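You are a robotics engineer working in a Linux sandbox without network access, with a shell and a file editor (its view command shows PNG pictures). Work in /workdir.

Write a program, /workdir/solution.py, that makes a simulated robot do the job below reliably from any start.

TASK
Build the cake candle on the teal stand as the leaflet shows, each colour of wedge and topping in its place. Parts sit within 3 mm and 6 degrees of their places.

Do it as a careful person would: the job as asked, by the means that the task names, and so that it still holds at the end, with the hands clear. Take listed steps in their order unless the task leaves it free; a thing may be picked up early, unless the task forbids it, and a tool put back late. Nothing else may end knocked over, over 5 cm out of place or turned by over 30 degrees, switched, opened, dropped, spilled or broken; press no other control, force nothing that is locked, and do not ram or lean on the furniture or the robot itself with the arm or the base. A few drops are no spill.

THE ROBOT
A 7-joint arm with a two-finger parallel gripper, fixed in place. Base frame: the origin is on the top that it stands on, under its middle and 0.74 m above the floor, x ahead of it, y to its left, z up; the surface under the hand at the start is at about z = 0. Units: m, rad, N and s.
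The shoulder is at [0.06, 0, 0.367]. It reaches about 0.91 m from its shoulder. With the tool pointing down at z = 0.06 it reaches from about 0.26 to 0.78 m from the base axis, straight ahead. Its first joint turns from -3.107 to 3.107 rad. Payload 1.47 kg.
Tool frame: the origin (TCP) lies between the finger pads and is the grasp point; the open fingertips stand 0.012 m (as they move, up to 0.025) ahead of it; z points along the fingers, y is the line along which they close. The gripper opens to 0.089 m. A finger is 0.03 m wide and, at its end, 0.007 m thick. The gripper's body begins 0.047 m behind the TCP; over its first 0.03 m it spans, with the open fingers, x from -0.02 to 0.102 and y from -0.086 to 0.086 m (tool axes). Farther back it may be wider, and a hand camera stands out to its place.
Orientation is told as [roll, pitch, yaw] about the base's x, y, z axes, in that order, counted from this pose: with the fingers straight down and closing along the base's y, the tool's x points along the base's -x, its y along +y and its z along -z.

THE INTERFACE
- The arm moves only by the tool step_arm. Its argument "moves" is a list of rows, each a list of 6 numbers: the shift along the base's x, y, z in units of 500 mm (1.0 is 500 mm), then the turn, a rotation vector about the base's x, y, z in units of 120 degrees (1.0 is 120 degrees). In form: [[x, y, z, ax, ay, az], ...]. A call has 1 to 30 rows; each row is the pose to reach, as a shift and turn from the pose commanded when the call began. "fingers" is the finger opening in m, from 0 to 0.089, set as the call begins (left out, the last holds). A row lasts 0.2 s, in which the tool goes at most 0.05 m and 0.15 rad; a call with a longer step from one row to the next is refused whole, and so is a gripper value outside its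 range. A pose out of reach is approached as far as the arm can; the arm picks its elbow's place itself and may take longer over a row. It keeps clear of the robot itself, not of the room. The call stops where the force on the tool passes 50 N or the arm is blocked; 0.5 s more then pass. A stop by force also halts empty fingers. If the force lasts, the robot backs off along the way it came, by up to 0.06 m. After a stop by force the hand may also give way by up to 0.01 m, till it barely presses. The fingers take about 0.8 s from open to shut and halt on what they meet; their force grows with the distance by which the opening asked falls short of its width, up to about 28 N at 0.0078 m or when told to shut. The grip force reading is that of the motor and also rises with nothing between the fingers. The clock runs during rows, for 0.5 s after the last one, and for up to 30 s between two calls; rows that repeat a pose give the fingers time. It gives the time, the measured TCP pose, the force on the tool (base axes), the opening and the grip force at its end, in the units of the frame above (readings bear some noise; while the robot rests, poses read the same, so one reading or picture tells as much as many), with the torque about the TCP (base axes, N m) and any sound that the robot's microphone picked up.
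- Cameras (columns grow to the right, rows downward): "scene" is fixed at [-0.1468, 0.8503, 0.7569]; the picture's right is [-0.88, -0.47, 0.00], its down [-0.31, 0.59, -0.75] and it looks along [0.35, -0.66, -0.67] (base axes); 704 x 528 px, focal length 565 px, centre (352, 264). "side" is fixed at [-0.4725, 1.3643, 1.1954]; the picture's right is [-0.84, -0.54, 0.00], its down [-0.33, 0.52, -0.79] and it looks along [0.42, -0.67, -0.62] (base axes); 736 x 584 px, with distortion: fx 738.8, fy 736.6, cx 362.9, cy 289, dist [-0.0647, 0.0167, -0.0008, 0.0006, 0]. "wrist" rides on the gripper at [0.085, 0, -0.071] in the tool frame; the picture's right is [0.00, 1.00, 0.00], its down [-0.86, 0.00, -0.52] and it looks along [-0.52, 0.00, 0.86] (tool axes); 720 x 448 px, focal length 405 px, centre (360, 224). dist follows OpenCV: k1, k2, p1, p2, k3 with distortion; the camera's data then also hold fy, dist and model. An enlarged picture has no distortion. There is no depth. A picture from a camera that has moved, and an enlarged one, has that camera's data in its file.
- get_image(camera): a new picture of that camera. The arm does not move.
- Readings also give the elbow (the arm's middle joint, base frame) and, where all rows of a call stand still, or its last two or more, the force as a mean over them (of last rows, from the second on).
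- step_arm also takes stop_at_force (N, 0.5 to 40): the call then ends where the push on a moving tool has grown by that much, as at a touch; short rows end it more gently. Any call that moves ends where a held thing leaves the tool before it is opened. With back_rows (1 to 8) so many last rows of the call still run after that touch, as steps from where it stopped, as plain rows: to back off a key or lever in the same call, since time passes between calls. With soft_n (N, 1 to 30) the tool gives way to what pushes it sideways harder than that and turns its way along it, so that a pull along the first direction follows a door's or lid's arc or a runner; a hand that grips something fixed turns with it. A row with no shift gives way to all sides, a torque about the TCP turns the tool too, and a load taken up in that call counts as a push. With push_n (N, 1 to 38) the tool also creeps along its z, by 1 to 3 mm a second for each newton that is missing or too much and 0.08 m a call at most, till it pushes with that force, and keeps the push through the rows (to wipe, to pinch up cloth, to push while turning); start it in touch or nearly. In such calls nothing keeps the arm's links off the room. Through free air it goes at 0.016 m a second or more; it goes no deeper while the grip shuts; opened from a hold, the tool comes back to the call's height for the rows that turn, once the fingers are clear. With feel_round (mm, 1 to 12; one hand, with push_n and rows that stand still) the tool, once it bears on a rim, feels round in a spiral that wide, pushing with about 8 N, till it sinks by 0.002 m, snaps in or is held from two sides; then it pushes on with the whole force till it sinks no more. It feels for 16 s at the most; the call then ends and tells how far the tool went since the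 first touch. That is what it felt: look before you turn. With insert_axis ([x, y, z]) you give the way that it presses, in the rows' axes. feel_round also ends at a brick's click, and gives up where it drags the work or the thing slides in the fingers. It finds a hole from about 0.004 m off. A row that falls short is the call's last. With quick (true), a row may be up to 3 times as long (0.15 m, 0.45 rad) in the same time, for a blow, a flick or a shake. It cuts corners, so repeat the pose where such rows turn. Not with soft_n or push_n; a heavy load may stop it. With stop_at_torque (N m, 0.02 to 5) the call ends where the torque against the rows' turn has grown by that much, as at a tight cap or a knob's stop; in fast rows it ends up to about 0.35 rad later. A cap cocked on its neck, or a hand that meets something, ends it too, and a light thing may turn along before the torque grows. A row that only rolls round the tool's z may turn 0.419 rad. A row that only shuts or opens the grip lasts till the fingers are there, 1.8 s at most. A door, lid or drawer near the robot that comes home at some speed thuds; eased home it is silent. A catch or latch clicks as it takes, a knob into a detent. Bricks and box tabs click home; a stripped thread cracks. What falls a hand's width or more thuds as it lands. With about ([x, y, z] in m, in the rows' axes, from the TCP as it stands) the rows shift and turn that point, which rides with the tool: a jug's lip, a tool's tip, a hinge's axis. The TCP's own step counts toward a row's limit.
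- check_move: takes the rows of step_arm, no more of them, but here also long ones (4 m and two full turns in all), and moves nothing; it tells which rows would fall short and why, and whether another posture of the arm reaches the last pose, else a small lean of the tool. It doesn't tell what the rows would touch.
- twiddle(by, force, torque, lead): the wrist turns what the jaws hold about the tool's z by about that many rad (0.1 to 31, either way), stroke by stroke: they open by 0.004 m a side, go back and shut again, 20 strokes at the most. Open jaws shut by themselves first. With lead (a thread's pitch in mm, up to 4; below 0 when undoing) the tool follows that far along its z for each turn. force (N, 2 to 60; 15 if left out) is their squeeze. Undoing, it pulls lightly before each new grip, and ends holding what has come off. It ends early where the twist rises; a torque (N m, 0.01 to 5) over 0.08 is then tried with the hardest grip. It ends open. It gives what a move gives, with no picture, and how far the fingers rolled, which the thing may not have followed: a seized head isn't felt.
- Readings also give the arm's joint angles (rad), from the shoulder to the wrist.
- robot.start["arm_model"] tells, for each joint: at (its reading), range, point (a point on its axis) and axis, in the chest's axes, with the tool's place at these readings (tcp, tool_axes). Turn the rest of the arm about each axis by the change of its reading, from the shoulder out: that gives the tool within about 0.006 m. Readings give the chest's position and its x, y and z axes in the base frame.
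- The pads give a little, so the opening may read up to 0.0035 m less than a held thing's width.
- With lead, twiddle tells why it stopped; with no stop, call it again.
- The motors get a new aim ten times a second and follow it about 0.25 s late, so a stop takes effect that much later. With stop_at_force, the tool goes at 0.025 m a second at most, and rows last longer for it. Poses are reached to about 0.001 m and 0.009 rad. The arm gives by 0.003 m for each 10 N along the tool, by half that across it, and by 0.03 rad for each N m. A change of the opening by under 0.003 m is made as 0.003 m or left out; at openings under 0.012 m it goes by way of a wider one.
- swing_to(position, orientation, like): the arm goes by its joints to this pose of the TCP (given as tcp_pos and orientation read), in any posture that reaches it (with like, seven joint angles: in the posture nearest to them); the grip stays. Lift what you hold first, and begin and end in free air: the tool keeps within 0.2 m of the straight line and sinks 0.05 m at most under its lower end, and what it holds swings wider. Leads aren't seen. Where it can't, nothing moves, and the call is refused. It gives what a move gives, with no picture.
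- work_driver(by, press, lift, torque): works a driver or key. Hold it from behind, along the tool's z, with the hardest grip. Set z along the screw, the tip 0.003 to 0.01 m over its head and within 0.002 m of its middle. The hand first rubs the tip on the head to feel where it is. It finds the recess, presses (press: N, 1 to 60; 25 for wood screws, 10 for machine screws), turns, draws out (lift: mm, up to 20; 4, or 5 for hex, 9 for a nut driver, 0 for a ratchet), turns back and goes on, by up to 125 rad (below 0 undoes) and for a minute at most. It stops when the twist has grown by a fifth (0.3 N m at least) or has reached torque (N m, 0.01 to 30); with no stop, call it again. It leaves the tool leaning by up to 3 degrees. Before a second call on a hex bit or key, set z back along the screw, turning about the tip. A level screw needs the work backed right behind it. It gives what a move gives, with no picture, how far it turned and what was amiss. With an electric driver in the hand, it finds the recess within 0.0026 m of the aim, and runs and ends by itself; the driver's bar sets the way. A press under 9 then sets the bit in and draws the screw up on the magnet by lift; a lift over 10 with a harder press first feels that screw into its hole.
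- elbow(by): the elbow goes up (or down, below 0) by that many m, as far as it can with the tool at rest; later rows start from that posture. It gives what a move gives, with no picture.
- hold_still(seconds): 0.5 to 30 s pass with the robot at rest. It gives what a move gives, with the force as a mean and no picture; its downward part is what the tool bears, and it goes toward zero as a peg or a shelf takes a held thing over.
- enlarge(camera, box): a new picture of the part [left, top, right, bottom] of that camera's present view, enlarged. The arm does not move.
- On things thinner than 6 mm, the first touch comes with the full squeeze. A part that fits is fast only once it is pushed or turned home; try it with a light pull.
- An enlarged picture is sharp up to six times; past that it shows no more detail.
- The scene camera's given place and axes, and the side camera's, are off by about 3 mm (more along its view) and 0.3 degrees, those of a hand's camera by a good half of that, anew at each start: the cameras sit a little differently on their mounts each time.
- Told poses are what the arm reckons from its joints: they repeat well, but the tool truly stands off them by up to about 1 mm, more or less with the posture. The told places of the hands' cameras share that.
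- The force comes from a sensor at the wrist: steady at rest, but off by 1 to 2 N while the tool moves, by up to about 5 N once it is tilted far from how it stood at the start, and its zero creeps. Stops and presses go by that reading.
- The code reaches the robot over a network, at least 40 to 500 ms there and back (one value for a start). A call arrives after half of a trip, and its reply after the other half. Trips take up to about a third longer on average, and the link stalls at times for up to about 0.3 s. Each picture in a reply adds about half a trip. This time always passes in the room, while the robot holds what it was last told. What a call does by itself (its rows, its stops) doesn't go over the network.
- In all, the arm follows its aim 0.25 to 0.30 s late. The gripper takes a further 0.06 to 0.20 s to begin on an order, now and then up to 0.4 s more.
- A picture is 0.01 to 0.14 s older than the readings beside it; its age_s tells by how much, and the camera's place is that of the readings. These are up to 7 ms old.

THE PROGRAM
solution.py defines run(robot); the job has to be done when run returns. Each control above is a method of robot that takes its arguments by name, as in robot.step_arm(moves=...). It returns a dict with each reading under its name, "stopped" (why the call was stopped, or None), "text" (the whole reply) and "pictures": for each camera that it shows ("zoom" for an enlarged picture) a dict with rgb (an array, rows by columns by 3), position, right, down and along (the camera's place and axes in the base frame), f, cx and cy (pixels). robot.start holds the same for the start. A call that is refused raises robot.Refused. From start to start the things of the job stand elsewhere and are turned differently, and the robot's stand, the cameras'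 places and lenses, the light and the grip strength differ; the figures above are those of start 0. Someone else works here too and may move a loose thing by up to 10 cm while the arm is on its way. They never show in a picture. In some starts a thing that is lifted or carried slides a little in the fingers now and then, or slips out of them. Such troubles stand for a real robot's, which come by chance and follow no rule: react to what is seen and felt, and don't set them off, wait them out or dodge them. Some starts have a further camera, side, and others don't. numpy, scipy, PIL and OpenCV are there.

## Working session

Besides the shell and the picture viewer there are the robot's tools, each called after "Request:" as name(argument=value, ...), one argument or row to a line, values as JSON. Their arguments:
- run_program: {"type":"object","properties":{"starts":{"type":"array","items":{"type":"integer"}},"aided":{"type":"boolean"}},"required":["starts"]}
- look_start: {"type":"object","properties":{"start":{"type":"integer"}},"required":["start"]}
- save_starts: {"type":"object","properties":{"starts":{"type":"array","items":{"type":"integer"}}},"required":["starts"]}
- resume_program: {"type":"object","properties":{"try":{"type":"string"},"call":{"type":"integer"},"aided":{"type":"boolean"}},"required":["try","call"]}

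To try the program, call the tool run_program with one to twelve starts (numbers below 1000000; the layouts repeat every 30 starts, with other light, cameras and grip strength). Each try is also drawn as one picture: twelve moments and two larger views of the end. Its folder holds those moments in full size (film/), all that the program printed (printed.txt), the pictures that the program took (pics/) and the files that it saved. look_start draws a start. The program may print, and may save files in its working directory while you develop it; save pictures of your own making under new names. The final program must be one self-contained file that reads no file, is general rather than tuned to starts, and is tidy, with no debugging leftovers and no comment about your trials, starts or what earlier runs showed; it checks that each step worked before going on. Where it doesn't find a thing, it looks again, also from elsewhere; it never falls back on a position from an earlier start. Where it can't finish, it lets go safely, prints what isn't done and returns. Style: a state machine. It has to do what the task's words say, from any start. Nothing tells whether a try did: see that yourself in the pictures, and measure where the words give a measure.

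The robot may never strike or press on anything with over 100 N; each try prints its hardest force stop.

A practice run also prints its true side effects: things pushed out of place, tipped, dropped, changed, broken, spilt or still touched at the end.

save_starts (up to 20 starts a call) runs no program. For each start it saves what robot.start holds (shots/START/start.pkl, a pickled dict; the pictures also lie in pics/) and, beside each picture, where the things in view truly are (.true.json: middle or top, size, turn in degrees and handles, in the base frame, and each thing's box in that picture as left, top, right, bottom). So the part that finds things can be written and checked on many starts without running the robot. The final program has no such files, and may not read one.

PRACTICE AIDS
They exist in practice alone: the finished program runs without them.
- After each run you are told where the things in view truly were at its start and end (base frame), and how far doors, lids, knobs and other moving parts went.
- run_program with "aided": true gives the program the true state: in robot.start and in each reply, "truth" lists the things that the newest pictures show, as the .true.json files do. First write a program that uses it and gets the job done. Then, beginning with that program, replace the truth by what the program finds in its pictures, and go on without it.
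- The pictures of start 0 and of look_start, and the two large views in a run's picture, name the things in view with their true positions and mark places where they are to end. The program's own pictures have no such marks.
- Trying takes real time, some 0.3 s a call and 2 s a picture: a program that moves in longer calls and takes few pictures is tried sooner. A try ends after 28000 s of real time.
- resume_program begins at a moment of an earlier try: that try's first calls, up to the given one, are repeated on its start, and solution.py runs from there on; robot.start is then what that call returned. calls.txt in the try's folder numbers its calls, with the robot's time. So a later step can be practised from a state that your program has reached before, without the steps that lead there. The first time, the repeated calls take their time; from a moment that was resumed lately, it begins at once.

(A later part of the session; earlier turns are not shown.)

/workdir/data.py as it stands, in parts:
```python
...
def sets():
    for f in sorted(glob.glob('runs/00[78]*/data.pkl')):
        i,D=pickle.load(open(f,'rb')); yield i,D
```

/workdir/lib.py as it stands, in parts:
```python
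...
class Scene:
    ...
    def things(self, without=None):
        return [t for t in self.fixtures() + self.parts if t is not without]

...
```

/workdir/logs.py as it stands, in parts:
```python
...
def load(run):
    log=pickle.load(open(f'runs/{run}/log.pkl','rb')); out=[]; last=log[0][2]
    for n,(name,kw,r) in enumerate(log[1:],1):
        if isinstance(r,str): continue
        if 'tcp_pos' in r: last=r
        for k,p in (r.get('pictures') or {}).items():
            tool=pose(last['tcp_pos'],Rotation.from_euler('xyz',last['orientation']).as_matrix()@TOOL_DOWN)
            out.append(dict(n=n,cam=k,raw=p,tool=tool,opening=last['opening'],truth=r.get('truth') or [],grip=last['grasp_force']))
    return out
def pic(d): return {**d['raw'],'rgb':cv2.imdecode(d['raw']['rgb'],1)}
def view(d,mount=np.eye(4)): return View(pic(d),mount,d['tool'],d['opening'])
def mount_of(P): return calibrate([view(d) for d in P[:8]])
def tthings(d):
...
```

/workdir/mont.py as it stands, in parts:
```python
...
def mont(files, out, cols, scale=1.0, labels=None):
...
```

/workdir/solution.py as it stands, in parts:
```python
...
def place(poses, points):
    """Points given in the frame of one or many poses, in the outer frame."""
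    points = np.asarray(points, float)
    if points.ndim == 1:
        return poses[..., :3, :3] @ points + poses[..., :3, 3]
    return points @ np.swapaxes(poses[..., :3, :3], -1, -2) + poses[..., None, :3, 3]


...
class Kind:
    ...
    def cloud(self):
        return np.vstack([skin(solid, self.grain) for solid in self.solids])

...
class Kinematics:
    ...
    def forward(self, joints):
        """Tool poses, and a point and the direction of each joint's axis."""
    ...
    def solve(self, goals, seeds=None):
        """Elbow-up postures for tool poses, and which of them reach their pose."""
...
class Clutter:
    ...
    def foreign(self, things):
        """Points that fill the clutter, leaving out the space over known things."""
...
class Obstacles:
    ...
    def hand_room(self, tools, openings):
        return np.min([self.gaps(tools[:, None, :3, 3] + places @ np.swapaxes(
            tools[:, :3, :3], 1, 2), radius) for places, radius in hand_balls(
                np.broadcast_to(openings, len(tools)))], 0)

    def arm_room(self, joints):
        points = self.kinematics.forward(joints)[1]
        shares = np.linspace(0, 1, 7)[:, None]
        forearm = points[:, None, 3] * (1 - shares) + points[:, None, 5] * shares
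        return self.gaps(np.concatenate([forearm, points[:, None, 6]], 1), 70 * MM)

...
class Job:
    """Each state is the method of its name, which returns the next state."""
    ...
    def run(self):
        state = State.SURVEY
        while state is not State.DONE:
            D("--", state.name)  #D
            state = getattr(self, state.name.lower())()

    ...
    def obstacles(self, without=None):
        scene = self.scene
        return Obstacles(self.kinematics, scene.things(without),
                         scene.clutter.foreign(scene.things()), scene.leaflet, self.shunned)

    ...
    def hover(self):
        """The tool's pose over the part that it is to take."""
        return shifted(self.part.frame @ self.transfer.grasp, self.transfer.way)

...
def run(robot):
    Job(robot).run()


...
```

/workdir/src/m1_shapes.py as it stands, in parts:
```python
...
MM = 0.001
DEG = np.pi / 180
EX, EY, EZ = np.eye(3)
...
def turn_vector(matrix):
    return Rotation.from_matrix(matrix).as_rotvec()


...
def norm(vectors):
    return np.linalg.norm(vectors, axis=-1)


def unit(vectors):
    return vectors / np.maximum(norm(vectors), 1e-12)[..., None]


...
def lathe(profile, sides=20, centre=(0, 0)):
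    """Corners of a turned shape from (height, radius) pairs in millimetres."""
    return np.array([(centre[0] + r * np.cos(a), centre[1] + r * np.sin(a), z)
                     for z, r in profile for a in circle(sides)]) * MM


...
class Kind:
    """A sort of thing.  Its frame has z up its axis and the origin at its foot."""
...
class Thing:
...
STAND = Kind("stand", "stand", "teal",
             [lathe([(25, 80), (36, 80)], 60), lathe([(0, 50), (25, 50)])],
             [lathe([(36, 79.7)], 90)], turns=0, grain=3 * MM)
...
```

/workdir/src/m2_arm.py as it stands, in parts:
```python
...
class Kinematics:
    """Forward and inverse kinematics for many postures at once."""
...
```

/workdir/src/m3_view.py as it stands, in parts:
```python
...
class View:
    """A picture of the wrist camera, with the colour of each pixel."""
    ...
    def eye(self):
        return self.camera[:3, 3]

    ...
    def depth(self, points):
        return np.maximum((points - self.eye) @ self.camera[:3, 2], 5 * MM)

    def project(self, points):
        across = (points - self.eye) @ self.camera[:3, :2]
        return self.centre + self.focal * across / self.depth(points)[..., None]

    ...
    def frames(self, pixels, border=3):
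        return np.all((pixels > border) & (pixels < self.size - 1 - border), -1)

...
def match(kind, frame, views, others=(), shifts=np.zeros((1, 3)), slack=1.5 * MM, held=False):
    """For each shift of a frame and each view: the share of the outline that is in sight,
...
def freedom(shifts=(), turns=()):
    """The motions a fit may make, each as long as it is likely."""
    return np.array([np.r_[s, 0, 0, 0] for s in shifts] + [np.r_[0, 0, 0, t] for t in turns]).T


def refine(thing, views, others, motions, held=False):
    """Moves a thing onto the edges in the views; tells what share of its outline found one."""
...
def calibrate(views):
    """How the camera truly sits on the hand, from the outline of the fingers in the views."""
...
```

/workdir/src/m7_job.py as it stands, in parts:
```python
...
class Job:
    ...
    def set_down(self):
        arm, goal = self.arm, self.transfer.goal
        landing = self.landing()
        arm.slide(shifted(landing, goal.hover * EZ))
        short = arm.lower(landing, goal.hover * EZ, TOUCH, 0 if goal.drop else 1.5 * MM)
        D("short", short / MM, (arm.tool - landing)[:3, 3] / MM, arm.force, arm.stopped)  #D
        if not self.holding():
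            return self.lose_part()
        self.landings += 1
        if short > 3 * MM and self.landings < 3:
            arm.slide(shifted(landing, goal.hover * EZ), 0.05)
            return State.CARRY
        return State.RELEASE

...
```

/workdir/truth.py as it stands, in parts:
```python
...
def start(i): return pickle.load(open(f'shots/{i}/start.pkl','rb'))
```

View /workdir/tmp/a.png

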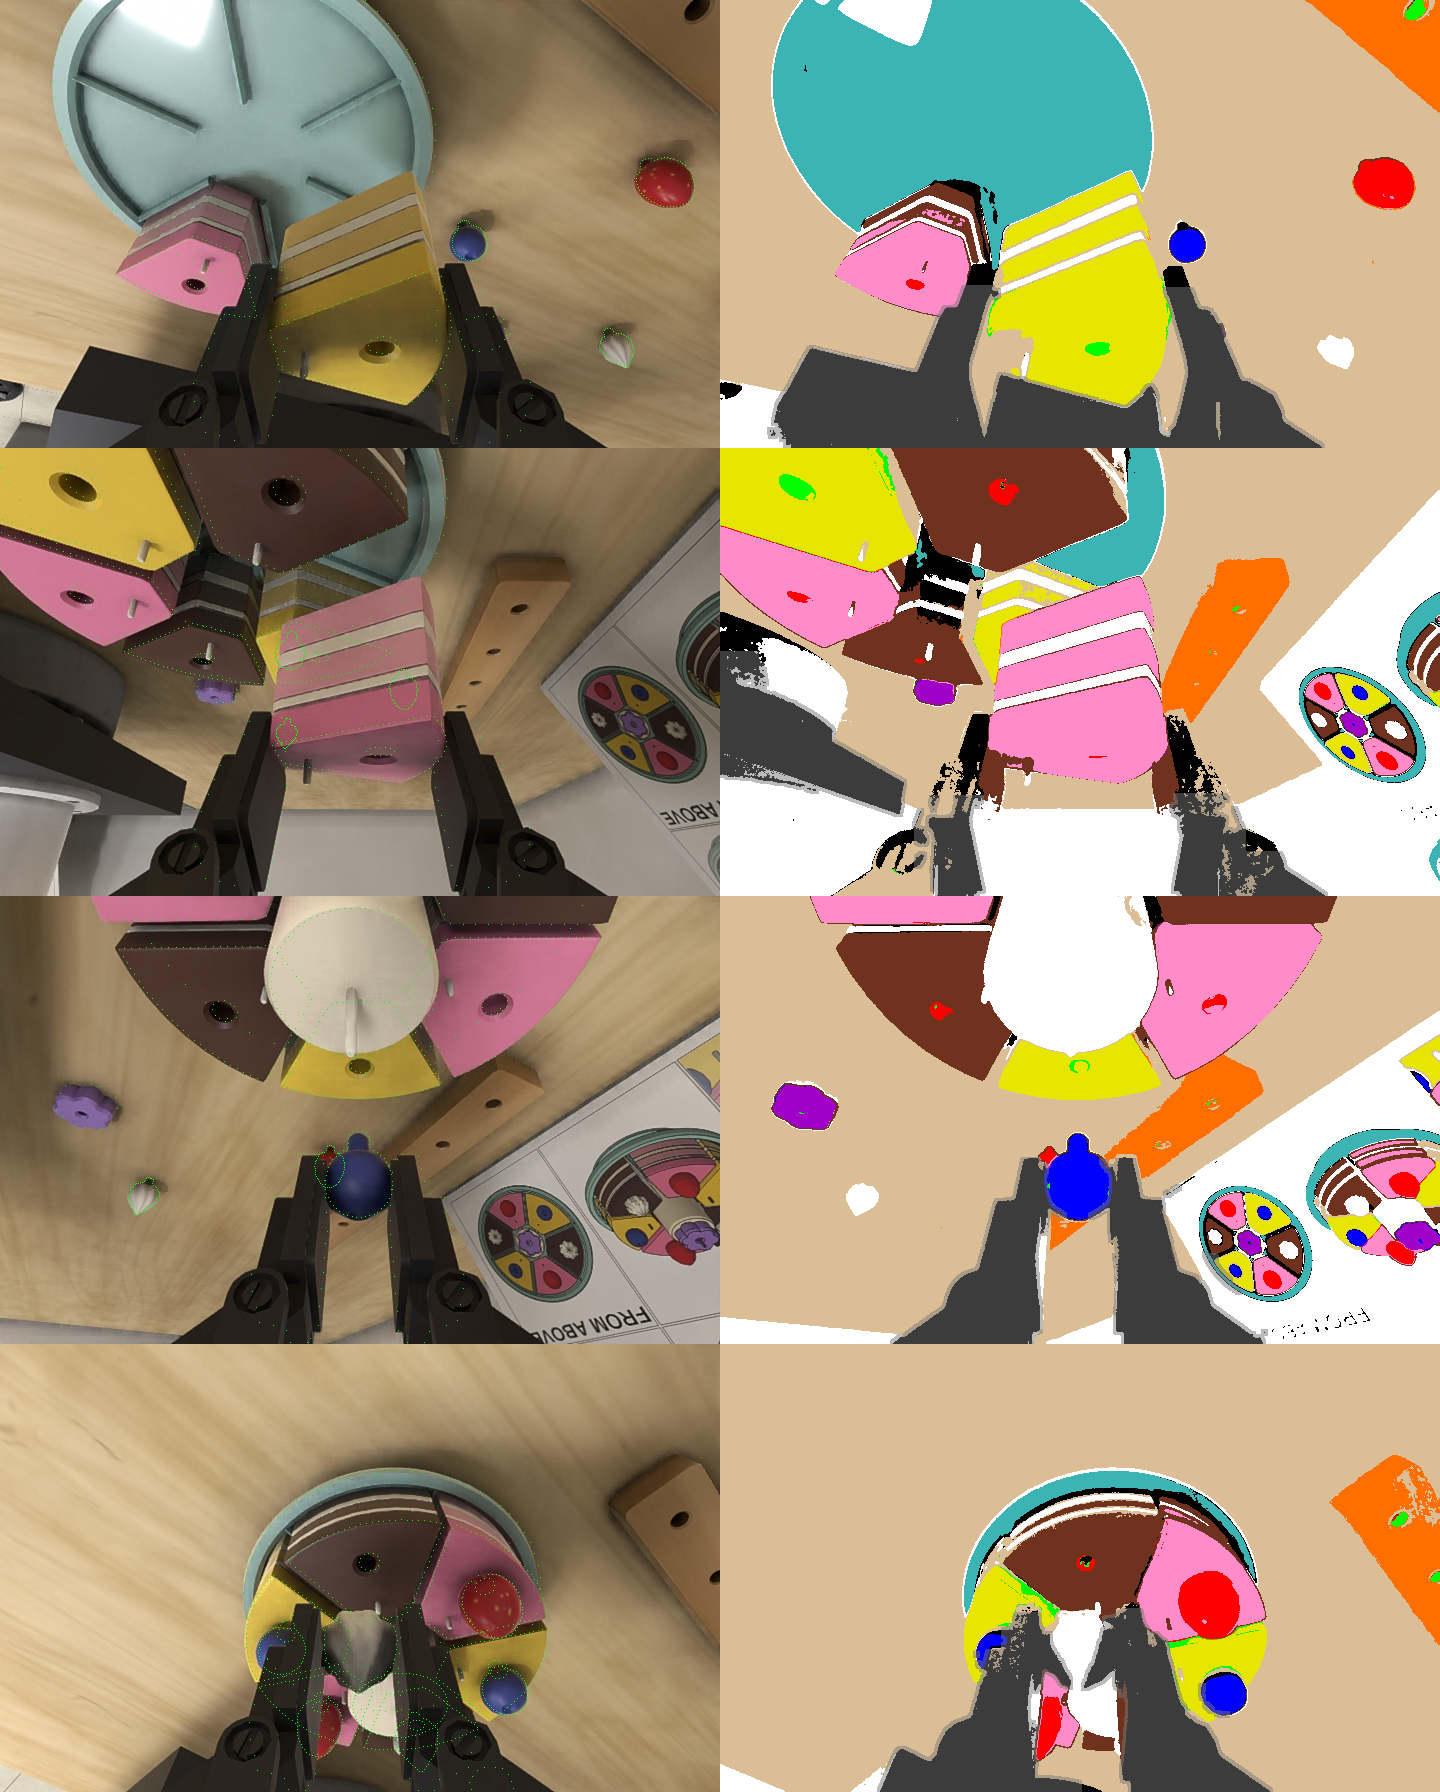

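```bash
cd /workdir && cat > bias.py <<'EOF'
from logs import *
import collections
def old_sets():
    for i,D in sets():
        yield [dict(raw=None,pic=d['pic'],tool=d['tool'],opening=d['opening'],truth=d['truth'],cam='wrist') for d in D if d['tag']!='scene']
def V(d,M=np.eye(4)): return View(d['pic'],M,d['tool'],d['opening']) if 'pic' in d else view(d,M)
R=collections.defaultdict(list)
S=list(old_sets())+[[d for d in load(r) if d['cam']=='wrist'] for r in sys.argv[1:]]
for P in S:
    M=calibrate([V(d) for d in P[:8]]); r=[]
    for d in P:
        v=V(d,M); T=tthings(d); Rt=d['tool'][:3,:3]
        fx=unit((v.eye-d['tool'][:3,3])*(1,1,0)); fy=np.cross(EZ,fx)
        for t in T:
            if t.kind.family in('leaflet','rack') or t.tilt>3 or v.depth(t.middle)>0.3 or not v.frames(v.project(t.middle),40): continue
            held=norm(t.middle-d['tool'][:3,3])<0.035 and d['opening']<0.06 and d.get('grip',0)>10
            oth=[o for o in T if o is not t and o.kind.family!='leaflet']+v.fingers
            if not held and match(t.kind,t.frame,[v],oth)[0][0,0]<0.45: continue
            ctx='held' if held else 'table' if t.frame[2,3]<.002 else 'cake'
            a=Thing(t.kind,t.frame); q=refine(a,[v],oth,freedom((.003*EX,.003*EY),(.05*EZ,)),held)
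            b=Thing(t.kind,t.frame); refine(b,[v],oth,freedom((.003*EX,.003*EY,.003*EZ),(.05*EZ,)),held)
            e=(a.middle-t.middle)/MM; f=(b.middle-t.middle)/MM; ray=unit(t.middle-v.eye)
            R[t.kind.name,ctx].append([e@fx,e@fy,e@t.frame[:3,0],f@ray,f[2],q])
            if t.kind.family in('wedge','stand') and not held: r.append([e@fx,e@fy,f@ray])
    print(np.round(M[:3,3]/MM,1),np.round(turn_vector(M[:3,:3])/DEG,2),'mean',np.round(np.mean(r,0),2),'sd',np.round(np.std(r,0),2),len(r))
print('cols: toward-camera, side, local x, along ray(free), z(free), quality')
for k in sorted(R): a=np.array(R[k]); print(k,len(a),'med',np.round(np.median(a,0),2),'sd',np.round(a.std(0),2))
EOF
time python3 bias.py 009_start60 009_start62
```

```text
[-0.  -1.6 -1.8] [0.01 0.01 0.01] mean [-0.13 -0.83  0.94] sd [0.91 0.68 1.29] 13
[-1.3  0.5 -0.2] [ 0.01 -0.01  0.03] mean [-0.77  0.4   0.51] sd [0.73 0.78 1.4 ] 12
[ 0.6 -1.3 -2.3] [ 0.01  0.02 -0.01] mean [-0.19  0.36 -0.03] sd [0.41 0.8  1.06] 10
[-0.  -0.3  0.5] [ 0.   -0.02 -0.01] mean [ 0.45 -0.41  0.13] sd [1.06 0.88 2.64] 15
[ 1.5 -0.9  1.9] [0.01 0.01 0.06] mean [ 0.22 -0.32  0.51] sd [0.61 0.54 1.1 ] 13
[-1.1  1.2  2. ] [-0.   -0.02 -0.01] mean [-0.82  0.59  0.81] sd [0.4  0.57 0.97] 14
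[-0.2 -1.3  0.4] [ 0.02  0.02 -0.02] mean [-1.05  0.68  1.26] sd [0.92 0.61 0.93] 20
[-0.1 -1.1 -1.3] [ 0.   -0.01  0.04] mean [0.48 0.18 0.4 ] sd [0.47 0.61 1.23] 17
[1.9 0.1 0.8] [ 0.    0.03 -0.01] mean [-1.01  0.01  0.58] sd [0.62 0.74 0.85] 12
[ 0.   0.7 -1.6] [-0.    0.01  0.  ] mean [-0.61  0.82 -0.42] sd [0.85 0.53 1.2 ] 152
[-1.1 -0.3  1.4] [ 0.01 -0.02 -0.01] mean [ 0.64  0.12 -0.02] sd [0.56 0.58 1.02] 124
cols: toward-camera, side, local x, along ray(free), z(free), quality
('blueberry', 'cake') 31 med [-0.23  0.5  -0.01 -2.94  2.51  0.66] sd [0.6  0.31 0.53 1.6  1.49 0.16]
('blueberry', 'held') 4 med [-0.31  0.41 -0.55 -0.83  0.93  0.59] sd [0.79 0.17 0.57 1.29 0.61 0.04]
('blueberry', 'table') 71 med [ 0.09  0.02 -0.58 -1.96  1.58  0.83] sd [0.98 0.68 0.79 1.5  1.16 0.08]
('brown wedge', 'cake') 75 med [ 0.07  0.48 -0.15 -0.43  0.49  0.74] sd [1.08 0.73 0.93 1.11 1.07 0.1 ]
('brown wedge', 'held') 4 med [-0.29  0.51  0.03  0.95 -0.32  0.44] sd [1.58 0.38 0.63 0.27 0.63 0.11]
('brown wedge', 'table') 46 med [ 0.04  0.24  0.03  0.77 -0.35  0.76] sd [0.94 0.77 0.84 1.16 0.98 0.09]
('candle', 'cake') 26 med [ 0.12  0.49  0.23  0.36 -0.37  0.6 ] sd [1.07 0.51 0.82 1.36 1.17 0.16]
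('candle', 'table') 22 med [ 0.63  0.45 -0.25 -0.38 -0.25  0.75] sd [0.99 0.78 1.17 1.06 0.83 0.09]
('cream swirl', 'cake') 11 med [-0.23 -0.17 -0.32 -4.01  4.    0.45] sd [1.28 0.65 1.22 1.85 1.59 0.11]
('cream swirl', 'held') 7 med [-1.07  0.51  0.3  -1.6   1.73  0.31] sd [0.74 0.14 0.98 1.38 1.16 0.06]
('cream swirl', 'table') 56 med [-0.49 -0.06  0.15 -4.14  3.11  0.42] sd [1.06 0.71 0.96 2.11 1.71 0.06]
('flower', 'cake') 3 med [ 0.2   0.64 -0.47 -2.85  2.85  0.63] sd [0.65 0.04 0.27 0.54 0.79 0.07]
('flower', 'held') 1 med [-3.21  0.23  1.41 -2.31  1.37  0.58] sd [0. 0. 0. 0. 0. 0.]
('flower', 'table') 35 med [-0.94 -0.3   0.65  1.26 -0.33  0.64] sd [1.05 1.08 1.21 1.38 0.85 0.05]
('pink wedge', 'cake') 69 med [-0.05  0.74 -0.02 -0.78  0.92  0.79] sd [0.87 0.61 0.99 0.81 0.76 0.11]
('pink wedge', 'held') 7 med [-1.67  0.51 -0.33 -0.04  0.37  0.59] sd [1.22 0.52 0.77 0.47 0.31 0.06]
('pink wedge', 'table') 35 med [-0.41 -0.05 -0.24  0.24  0.1   0.85] sd [1.15 0.88 1.09 1.92 1.32 0.07]
('stand', 'table') 72 med [ 0.12  0.29 -0.25  1.27 -1.14  0.68] sd [0.77 0.75 0.79 0.78 0.8  0.1 ]
('strawberry', 'cake') 36 med [ 0.53  0.25  0.19 -4.36  3.25  0.54] sd [0.82 0.51 0.52 2.09 1.77 0.15]
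('strawberry', 'held') 9 med [-1.02  0.3   0.09 -2.87  1.97  0.47] sd [0.8  0.29 0.72 0.87 0.78 0.06]
('strawberry', 'table') 28 med [-0.26  0.38  0.25 -2.69  2.38  0.66] sd [0.84 0.8  1.   2.15 1.91 0.1 ]
('yellow wedge', 'cake') 72 med [-0.08  0.66  0.35 -0.62  0.62  0.79] sd [0.96 0.56 0.96 0.83 0.7  0.11]
('yellow wedge', 'held') 4 med [-1.2   0.96  0.15 -0.01  0.48  0.57] sd [0.65 0.39 0.98 0.57 0.39 0.1 ]
('yellow wedge', 'table') 33 med [-0.37  0.29 -0.31  0.2   0.13  0.86] sd [0.95 0.74 0.78 1.32 0.83 0.07]
real	0m36.839s
user	0m37.698s
sys	0m0.730s
```

```bash
cd /workdir && sed -i 's/D("short", short \/ MM, (arm.tool - landing)\[:3, 3\] \/ MM, arm.force, arm.stopped)/D("short", short \/ MM, (arm.tool - landing)[:3, 3] \/ MM)/' src/m7_job.py; grep -n -B7 -A4 STOPPED runs/009_start62/trace.txt | sed 's/stopped in row .*the force on the tool changed.*//' | cut -c1-260 | head -70
```

```text
258- 245 p50     59s plan <cream swirl [212, 153, 11] t128 y-136 ERR [-3.0, -3.0, -6.1] t0> None <cost1.2 w23 op39 way10 place10 goal [100, 556, 21] t128 drop0.0>
259- 245 p50     59s -- APPROACH
260- 248 p51     60s relocate <cream swirl [212, 153, 11] t128 y-136 ERR [-3.0, -3.0, -6.1] t0> 0.70 <cream swirl [212, 152, 11] t128 y-131 ERR [-3.3, -3.8, -6.1] t0>
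261- 248 p51     60s near True room 6.32
262- 248 p51     60s -- GRIP
263- 252 p51     60s grip 23.70 23.40 [0.51, 0.19, 0.33]
264- 253 p51     60s -- CARRY
265: 254 p51     60s STOPPED swing_to the held thing left the tool; the commanded pose is now the measured one
266- 254 p51     60s -- SEARCH
267- 256 p52     62s -- CHOOSE
268- 256 p52     63s plan <blueberry [236, 350, 13] t127 y-150 ERR [0.8, -3.1, -0.1] t0> None <cost0.5 w20 op36 way0 place0 goal [97, 545, 21] t127 drop0.0>
269- 256 p52     63s -- APPROACH
--
303- 298 p62     76s -- SEARCH
304- 300 p63     79s -- CHOOSE
305- 300 p63     79s -- SEARCH
306- 304 p64     82s -- CHOOSE
307- 304 p64     82s -- SEARCH
308- 308 p65     85s -- CHOOSE
309- 308 p65     85s -- SEARCH
310: 312 p65     87s STOPPED swing_to the force on the tool passed its limit at 50 N (the readings are from after the stop); the commanded pose is now the measured one
311: 313 p65     87s STOPPED swing_to the force on the tool passed its limit at 67 N (the readings are from after the stop); the commanded pose is now the measured one
312: 314 p65     87s STOPPED swing_to the force on the tool passed its limit at 51 N (the readings are from after the stop); the commanded pose is now the measured one
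313- 316 p66     88s -- CHOOSE
314- 316 p66     88s -- SEARCH
315- 319 p67     90s found <cream swirl [273, 405, 12] t53 y-127 ERR [0.9, -2.6, 0.0] t120>
316- 319 p67     90s -- CHOOSE
```

```bash
cd /workdir && cat > tmp/a.py <<'EOF'
import sys; sys.path.insert(0,'.')
from logs import *
C=[]
for r in ('009_start60','009_start62'):
    P=[d for d in load(r) if d['cam']=='wrist']; M=mount_of(P)
    for d in P:
        T=tthings(d); S=[t for t in T if t.kind is STAND]
        if not S: continue
        v=view(d,M)
        if v.depth(S[0].middle)<0.33 and v.frames(v.project(S[0].middle),60): C.append((v,S[0],[o for o in T if o is not S[0] and o.kind.family!='leaflet']+v.fingers))
print(len(C))
for prof in ([(36,79.7)],[(36,79.2)],[(25,80),(35,80),(36,79)],[(28,80),(35,80),(36,79)],[(31,80),(35,80),(36,79)],[(25,77),(28,80),(34,80),(36,78)],[(24,77),(27,80),(34,80),(36,78)],[(26,77),(29,80),(34,80),(36,78)],[(26,78),(28,80),(35,80),(36,79)]):
    K=Kind('s','stand','teal',STAND.solids,[lathe(prof,90)],turns=0); o=[]
    for v,s,oth in C:
        b=Thing(K,s.frame); q=refine(b,[v],oth,freedom((.003*EX,.003*EY,.003*EZ)))
        e=(b.frame-s.frame)[:3,3]/MM; fx=unit((v.eye-v.tool[:3,3])*(1,1,0))
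        if q>0.2: o.append([e@fx,e[2],q])
    print(prof,np.round(np.median(o,0),2),np.round(np.std(o,0),2))
EOF
python3 tmp/a.py
```

```text
53
[(36, 79.7)] [ 0.27 -1.62  0.83] [0.62 0.99 0.15]
[(36, 79.2)] [ 0.62 -0.38  0.84] [0.61 0.8  0.16]
[(25, 80), (35, 80), (36, 79)] [-0.95 -0.38  0.78] [0.9  1.14 0.14]
[(28, 80), (35, 80), (36, 79)] [-0.51 -0.59  0.8 ] [0.72 1.02 0.13]
[(31, 80), (35, 80), (36, 79)] [ 0.05 -0.9   0.8 ] [0.63 1.18 0.14]
[(25, 77), (28, 80), (34, 80), (36, 78)] [-0.38  0.1   0.79] [0.69 1.04 0.13]
[(24, 77), (27, 80), (34, 80), (36, 78)] [-0.57  0.37  0.8 ] [0.7  1.   0.13]
[(26, 77), (29, 80), (34, 80), (36, 78)] [-0.24  0.04  0.79] [0.66 1.1  0.13]
[(26, 78), (28, 80), (35, 80), (36, 79)] [-0.51 -0.59  0.8 ] [0.72 1.02 0.13]
```

```bash
cd /workdir && python3 - <<'EOF'
from logs import *
log=pickle.load(open('runs/009_start62/log.pkl','rb')); K=Kinematics(log[0][2])
for n in range(305,317):
    name,kw,r=log[n]
    if name=='swing_to': print(n,np.round(kw['position'],2),'like',np.round(kw['like'],2),'got',np.round(r['joint angles'],2),r['tcp_pos'],r['elbow'],r['wrist_force'],r['clock'])
print(log[312][2]['text'][:900])
print([ (t['name'],t['centre'],t['size']) for t in things(2) if 'wax' not in t['name']])
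EOF
sed -n 236,258p runs/009_start62/trace.txt | grep -v -e '-- ' | cut -c1-220
```

```text
305 [ 0.44 -0.08  0.27] like [-0.29 -0.29 -0.03  2.57  0.37  0.74  0.45] got [-0.29 -0.3  -0.04  2.57  0.37  0.74  0.44] [0.4402, -0.084, 0.2705] [0.026, 0.0079, 0.6629] [0.1, 0.4, 0.1] 573.1
306 [0.34 0.27 0.28] like [ 0.7  -0.35 -0.03  2.61  0.37  0.67 -0.68] got [ 0.68 -0.35 -0.01  2.62  0.37  0.68 -0.68] [0.3441, 0.2698, 0.2804] [0.0199, -0.0329, 0.6599] [-0.3, 0.3, -0.1] 575.3
307 [-0.    0.39  0.29] like [ 1.69 -0.41 -0.04  2.66  0.37  0.6  -1.81] got [ 1.67 -0.41 -0.02  2.66  0.39  0.61 -1.83] [-0.0031, 0.3884, 0.2903] [0.0678, -0.0671, 0.657] [-0.3, 0.4, 0.4] 578.2
309 [0.35 0.28 0.28] like [ 0.7  -0.3  -0.01  2.54  0.36  0.73 -1.18] got [ 0.69 -0.3  -0.    2.54  0.36  0.73 -1.17] [0.3456, 0.2844, 0.2843] [0.033, -0.022, 0.6629] [-0.3, 0.6, 0.3] 584.4
310 [ 0.46 -0.07  0.28] like [-0.28 -0.19 -0.01  2.42  0.32  0.86 -0.53] got [-0.25 -0.19 -0.03  2.42  0.31  0.86 -0.52] [0.4628, -0.0723, 0.278] [0.057, -0.0009, 0.665] [-0.2, 0.5, 0.2] 587.1
311 [ 0.23 -0.38  0.27] like [-1.25 -0.08 -0.    2.3   0.29  0.98  0.12] got [-1.19 -0.08 -0.06  2.3   0.28  0.98  0.13] [0.232, -0.3772, 0.2699] [0.0679, -0.0291, 0.6629] [0.1, 0.5, 0.3] 589.2
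312 [-0.16 -0.36  0.26] like [-2.22  0.03  0.    2.18  0.25  1.1   0.78] got [-1.21 -0.09 -0.1   2.33  0.26  0.97  0.21] [0.2056, -0.3829, 0.2674] [0.064, -0.0259, 0.6641] [-0.8, 0.5, -0.4] 590.4
313 [-0.16 -0.48  0.26] like [-2.1   0.35  0.01  1.78  0.26  1.17  0.92] got [-1.21 -0.11 -0.09  2.36  0.2   0.92  0.3 ] [0.1997, -0.3857, 0.2655] [0.0619, -0.02, 0.6639] [-1.3, 0.9, -0.7] 591.5
314 [ 0.03 -0.4   0.23] like [-1.82  0.19 -0.03  2.11  0.38  1.27 -1.2 ] got [-1.24 -0.14 -0.18  2.42  0.21  0.86 -0.19] [0.1515, -0.3872, 0.2534] [0.0541, -0.0121, 0.6639] [-5.3, -3.3, -1.2] 593.1
315 [-0.04 -0.36  0.26] like [-1.96 -0.16 -0.01  2.41  0.3   1.02  0.99] got [-1.9  -0.17 -0.07  2.42  0.29  1.02  1.  ] [-0.0359, -0.3584, 0.2615] [0.0551, -0.002, 0.6648] [0.0, 0.1, 0.5] 595.3
clock: 590.4
tcp_pos: [0.2056, -0.3829, 0.2674]
orientation: [-0.192, -0.119, 1.48]
wrist_force: [-0.8, 0.5, -0.4]
ft_torque: [-0.04, -0.11, -0.03]
opening: 0.0291
grasp_force: 0.1
joint angles: [-1.213, -0.091, -0.096, 2.325, 0.258, 0.969, 0.209]
elbow: [0.064, -0.0259, 0.6641]
chest position: [-0.0001, 0.0, 0.367]
chest axes: [[1.0, -0.0001, 0.0], [0.0001, 1.0, 0.0], [0.0, 0.0, 1.0]]
stops so far: 1, the hardest at 50 N
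stopped: the force on the tool passed its limit at 50 N (the readings are from after the stop); the commanded pose is now the measured one
[('cream centre candle', [0.353, 0.627, 0.045], [0.042, 0.042, 0.09]), ('topping rack', [0.41, 0.28, 0.009], [0.3, 0.04, 0.018]), ('leaflet', [0.579, 0.505, 0.133], [0.42, 0.193, 0.265])]
 233 p46     50s misfit 0.59 0.00 True
 233 p46     51s plan <cream swirl [212, 153, 11] t128 y-135 ERR [-2.9, -3.1, -6.1] t0> None <cost1.4 w23 op39 way10 place10 goal [88, 568, 21] t128 drop0.0>
 236 p47     51s relocate <cream swirl [212, 153, 11] t128 y-135 ERR [-2.9, -3.1, -6.1] t0> 0.74 <cream swirl [211, 152, 11] t128 y-133 ERR [-3.7, -4.3, -6.1] t0>
 236 p47     51s near False room -229.56
 236 p47     52s plan <blueberry [233, 354, 13] t127 y-137 ERR [-1.9, 0.6, -0.2] t0> None <cost0.4 w20 op36 way0 place0 goal [98, 555, 21] t127 drop0.0>
 239 p48     52s relocate <blueberry [233, 354, 13] t127 y-137 ERR [-1.9, 0.6, -0.2] t0> 0.93 <blueberry [236, 353, 14] t0 y1 ERR [0.5, -0.3, 0.7] t0>
 239 p48     53s near False room -190.41
 239 p48     58s plan <cream swirl [215, 156, 17] t0 y-1 ERR [-0.1, -0.2, -0.5] t0> 9 <cost4.4 w23 op39 way10 place10 goal [299, 525, 60] t0 drop0.0>
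 242 p49     58s relocate <cream swirl [215, 156, 17] t0 y-1 ERR [-0.1, -0.2, -0.5] t0> 0.74 <cream swirl [212, 153, 11] t128 y-136 ERR [-3.0, -3.0, -6.1] t0>
 242 p49     58s near False room -168.99
 242 p49     58s plan <blueberry [236, 353, 14] t0 y1 ERR [0.5, -0.3, 0.7] t0> 11 <cost0.9 w20 op36 way0 place0 goal [244, 526, 60] t0 drop0.0>
 245 p50     59s relocate <blueberry [236, 353, 14] t0 y1 ERR [0.5, -0.3, 0.7] t0> 0.93 <blueberry [236, 350, 13] t127 y-150 ERR [0.8, -3.1, -0.1] t0>
 245 p50     59s near False room -198.75
 245 p50     59s plan <cream swirl [212, 153, 11] t128 y-136 ERR [-3.0, -3.0, -6.1] t0> None <cost1.2 w23 op39 way10 place10 goal [100, 556, 21] t128 drop0.0>
```

View /workdir/runs/009_start62/film.png

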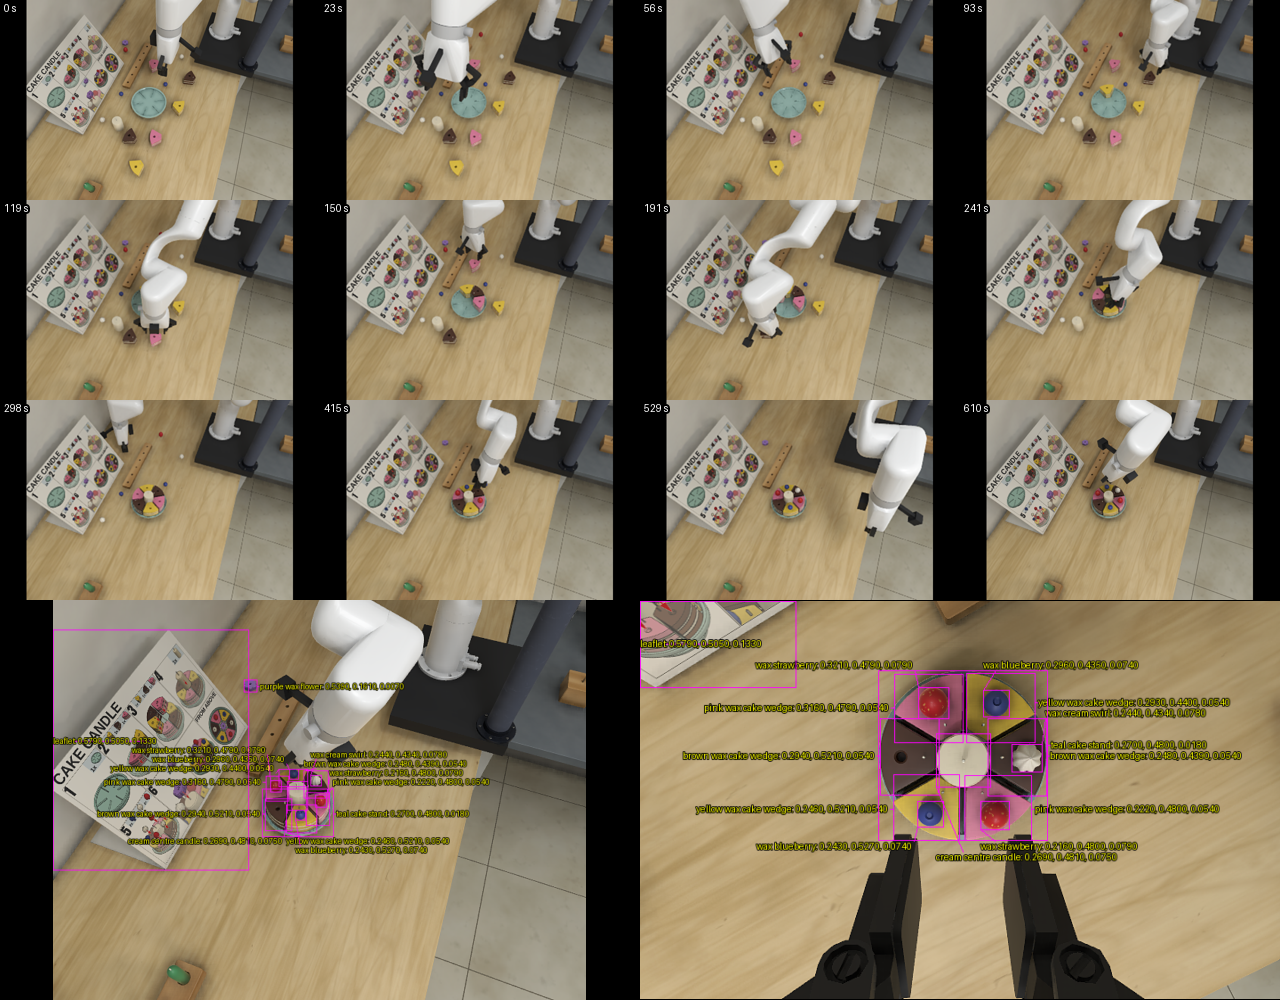

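```bash
cd /workdir && python3 - <<'EOF'
from logs import *
P=load('009_start62')
ims=[]
for d in P:
    if d['n'] in (300,304,308,316): ims.append(pic(d)['rgb'][:,:,::-1]); print(d['n'],np.round(d['raw']['position'],2),np.round(d['raw']['along'],2))
import glob
for i in range(30):
    s=start(i)
    if 'side' in s['pictures']: print(i,end=' ')
for i in (2,0):
    s=start(i); 
    if 'side' in s['pictures']: ims.append(cv2.resize(s['pictures']['side']['rgb'][:,:,::-1],(720,571))[:448])
mont(ims,'tmp/a.png',2,1.0)
EOF
```

```text
300 [0.36 0.24 0.4 ] [ 0.    0.12 -0.99]
304 [ 0.1  -0.36  0.31] [ 0.73  0.   -0.68]
308 [-0.07  0.36  0.38] [ 0.29  0.28 -0.91]
316 [-0.14 -0.36  0.31] [ 0.74  0.   -0.68]
0 1 2 3 4 5 6 7 8 9 10 11 12 13 14 15 16 17 18 19 20 21 22 23 24 25 26 27 28 29 
```

View /workdir/tmp/a.png

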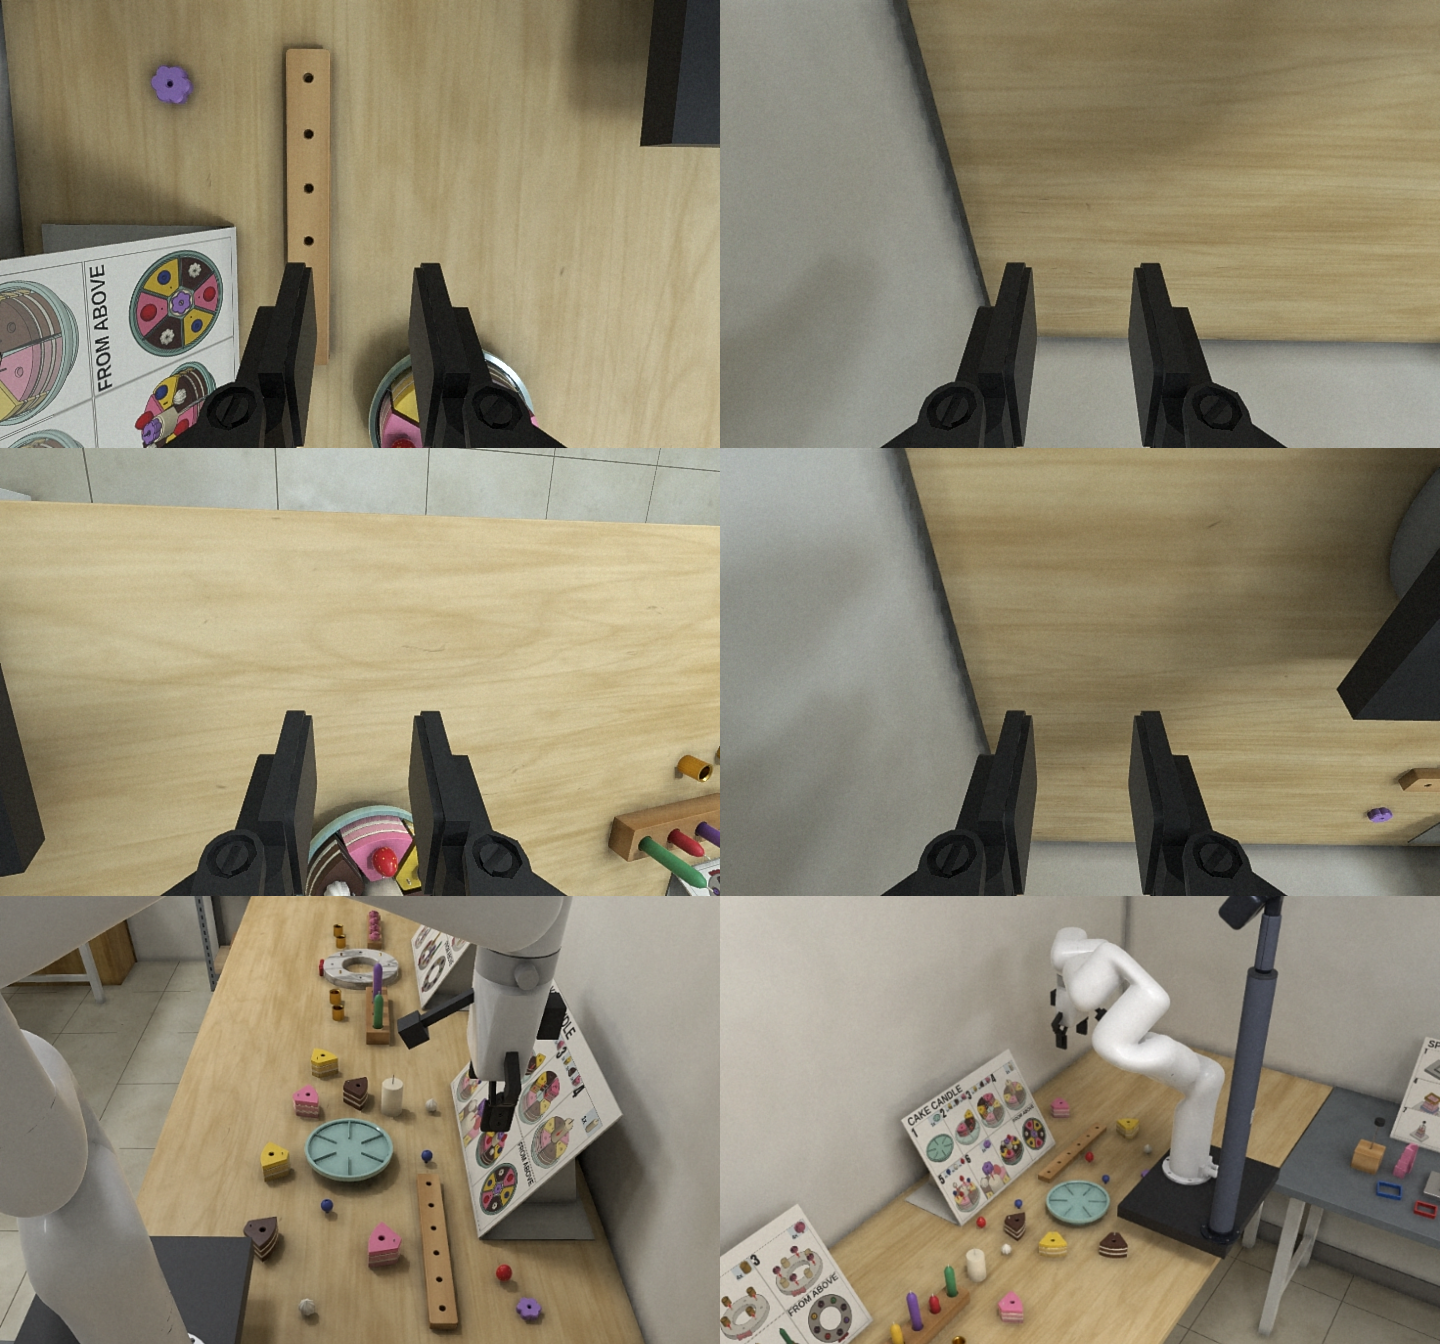

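```bash
cd /workdir
cat > replay.py <<'EOF'
"""replay(run, upto): runs that try's own solution.py against its log till call upto; returns (module, job)"""
import pickle,importlib.util,cv2,numpy as np
class Stop(Exception): pass
class Fake:
    class Refused(Exception): pass
    def __init__(s,log,upto): s.log=log; s.n=0; s.upto=upto; s.start=s._fat(log[0][2])
    def _fat(s,r):
        r=dict(r)
        if r.get('pictures'): r['pictures']={k:{**p,'rgb':cv2.imdecode(p['rgb'],1)} for k,p in r['pictures'].items()}
        return r
    def __getattr__(s,name):
        def call(**kw):
            s.n+=1
            if s.n>s.upto: s.last=(name,kw); raise Stop
            n,k,r=s.log[s.n]; assert n==name,(s.n,n,name)
            if isinstance(r,str): raise s.Refused(r)
            return s._fat(r)
        return call
def replay(run,upto,path=None):
    import sys
    sp=importlib.util.spec_from_file_location('sol',path or f'runs/{run}/solution.py'); m=importlib.util.module_from_spec(sp); sys.modules['sol']=m; sp.loader.exec_module(m)
    f=Fake(pickle.load(open(f'runs/{run}/log.pkl','rb')),upto); j=m.Job(f)
    try: j.run()
    except Stop: pass
    return m,j
EOF
python3 - <<'EOF'
from replay import *
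m,j=replay('009_start60',88)
O=j.obstacles(); K=j.kinematics; g=j.hover(); q,ok=K.solve(g[None]); print(q,j.transfer.joints,j.arm.joints)
print(O.hand_room(g[None],.064),O.arm_room(q))
for sh in(0,.3,.6,1):
    r=lambda a:a+sh*(m.RAISED_POSTURE-a)*(0,1,1,1,1,1,0)
    for a,b in((j.arm.joints,r(j.arm.joints)),(r(j.arm.joints),r(q[0])),(r(q[0]),q[0])):
        J=np.linspace(a,b,14); T=K.forward(J)[0]; print(sh,np.round(O.hand_room(T,.064)*1e3).astype(int),np.round(O.arm_room(J)*1e3).min(),np.round(T[:,2,3].min(),2))
F=j.scene.clutter.foreign(j.scene.things()); print(len(F))
import matplotlib; matplotlib.use('Agg'); import matplotlib.pyplot as plt
plt.figure(figsize=(9,9)); plt.scatter(*j.scene.clutter.cells[j.scene.clutter.wooden][:,:2].T,s=2,c='tan'); o=np.argsort(F[:,2]); plt.scatter(F[o,0],F[o,1],c=F[o,2],s=12)
for t in j.scene.things(): plt.plot(*m.place(t.frame,t.kind.cloud[::9])[:,:2].T,'r,')
plt.axis('equal'); plt.colorbar(); plt.savefig('tmp/a.png')
EOF
```

```text
[[-0.31389339  0.47197806 -0.01021648  2.17684215 -0.05203791  0.32002261
   0.16932888]] [-0.31389406  0.47197806 -0.01021587  2.17684214 -0.05203871  0.32002262
  0.16932947] [ 0.302 -0.106  0.012  2.779  0.513  0.929  0.443]
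[0.01127563] [0.015]
0 [15 15 15 15 15 15 15 15 15 15 15 15 15 15] 15.0 0.15
0 [15 15 15 15 15 15 15 15 15  7  6  6 15 11] 15.0 0.11
0 [11 11 11 11 11 11 11 11 11 11 11 11 11 11] 15.0 0.11
0.3 [15 15 15 15 15 15 15 15 15 15 15 15 15 15] 15.0 0.15
0.3 [15 15 15 15 15 15 15 15 15 15 15 15 15 15] 15.0 0.2
0.3 [15 14 13 12 12 11 11 10 10 10 10 10 11 11] 15.0 0.11
0.6 [15 15 15 15 15 15 15 15 15 15 15 15 15 15] 15.0 0.15
0.6 [15 15 15 15 15 15 15 15 15 15 15 15 15 15] 15.0 0.29
0.6 [15 15 15 15 15 15 15 14 12 11 10 10 10 11] 15.0 0.11
1 [15 15 15 15 15 15 15 15 15 15 15 15 15 15] 15.0 0.15
1 [15 15 15 15 15 15 15 15 15 15 15 15 15 15] 15.0 0.41
1 [15 15 15 15 15 15 15 15 15 15 12 10 10 11] 15.0 0.11
2887Traceback (most recent call last):
  File "<stdin>", line 10, in <module>
ModuleNotFoundError: No module named 'matplotlib'
```

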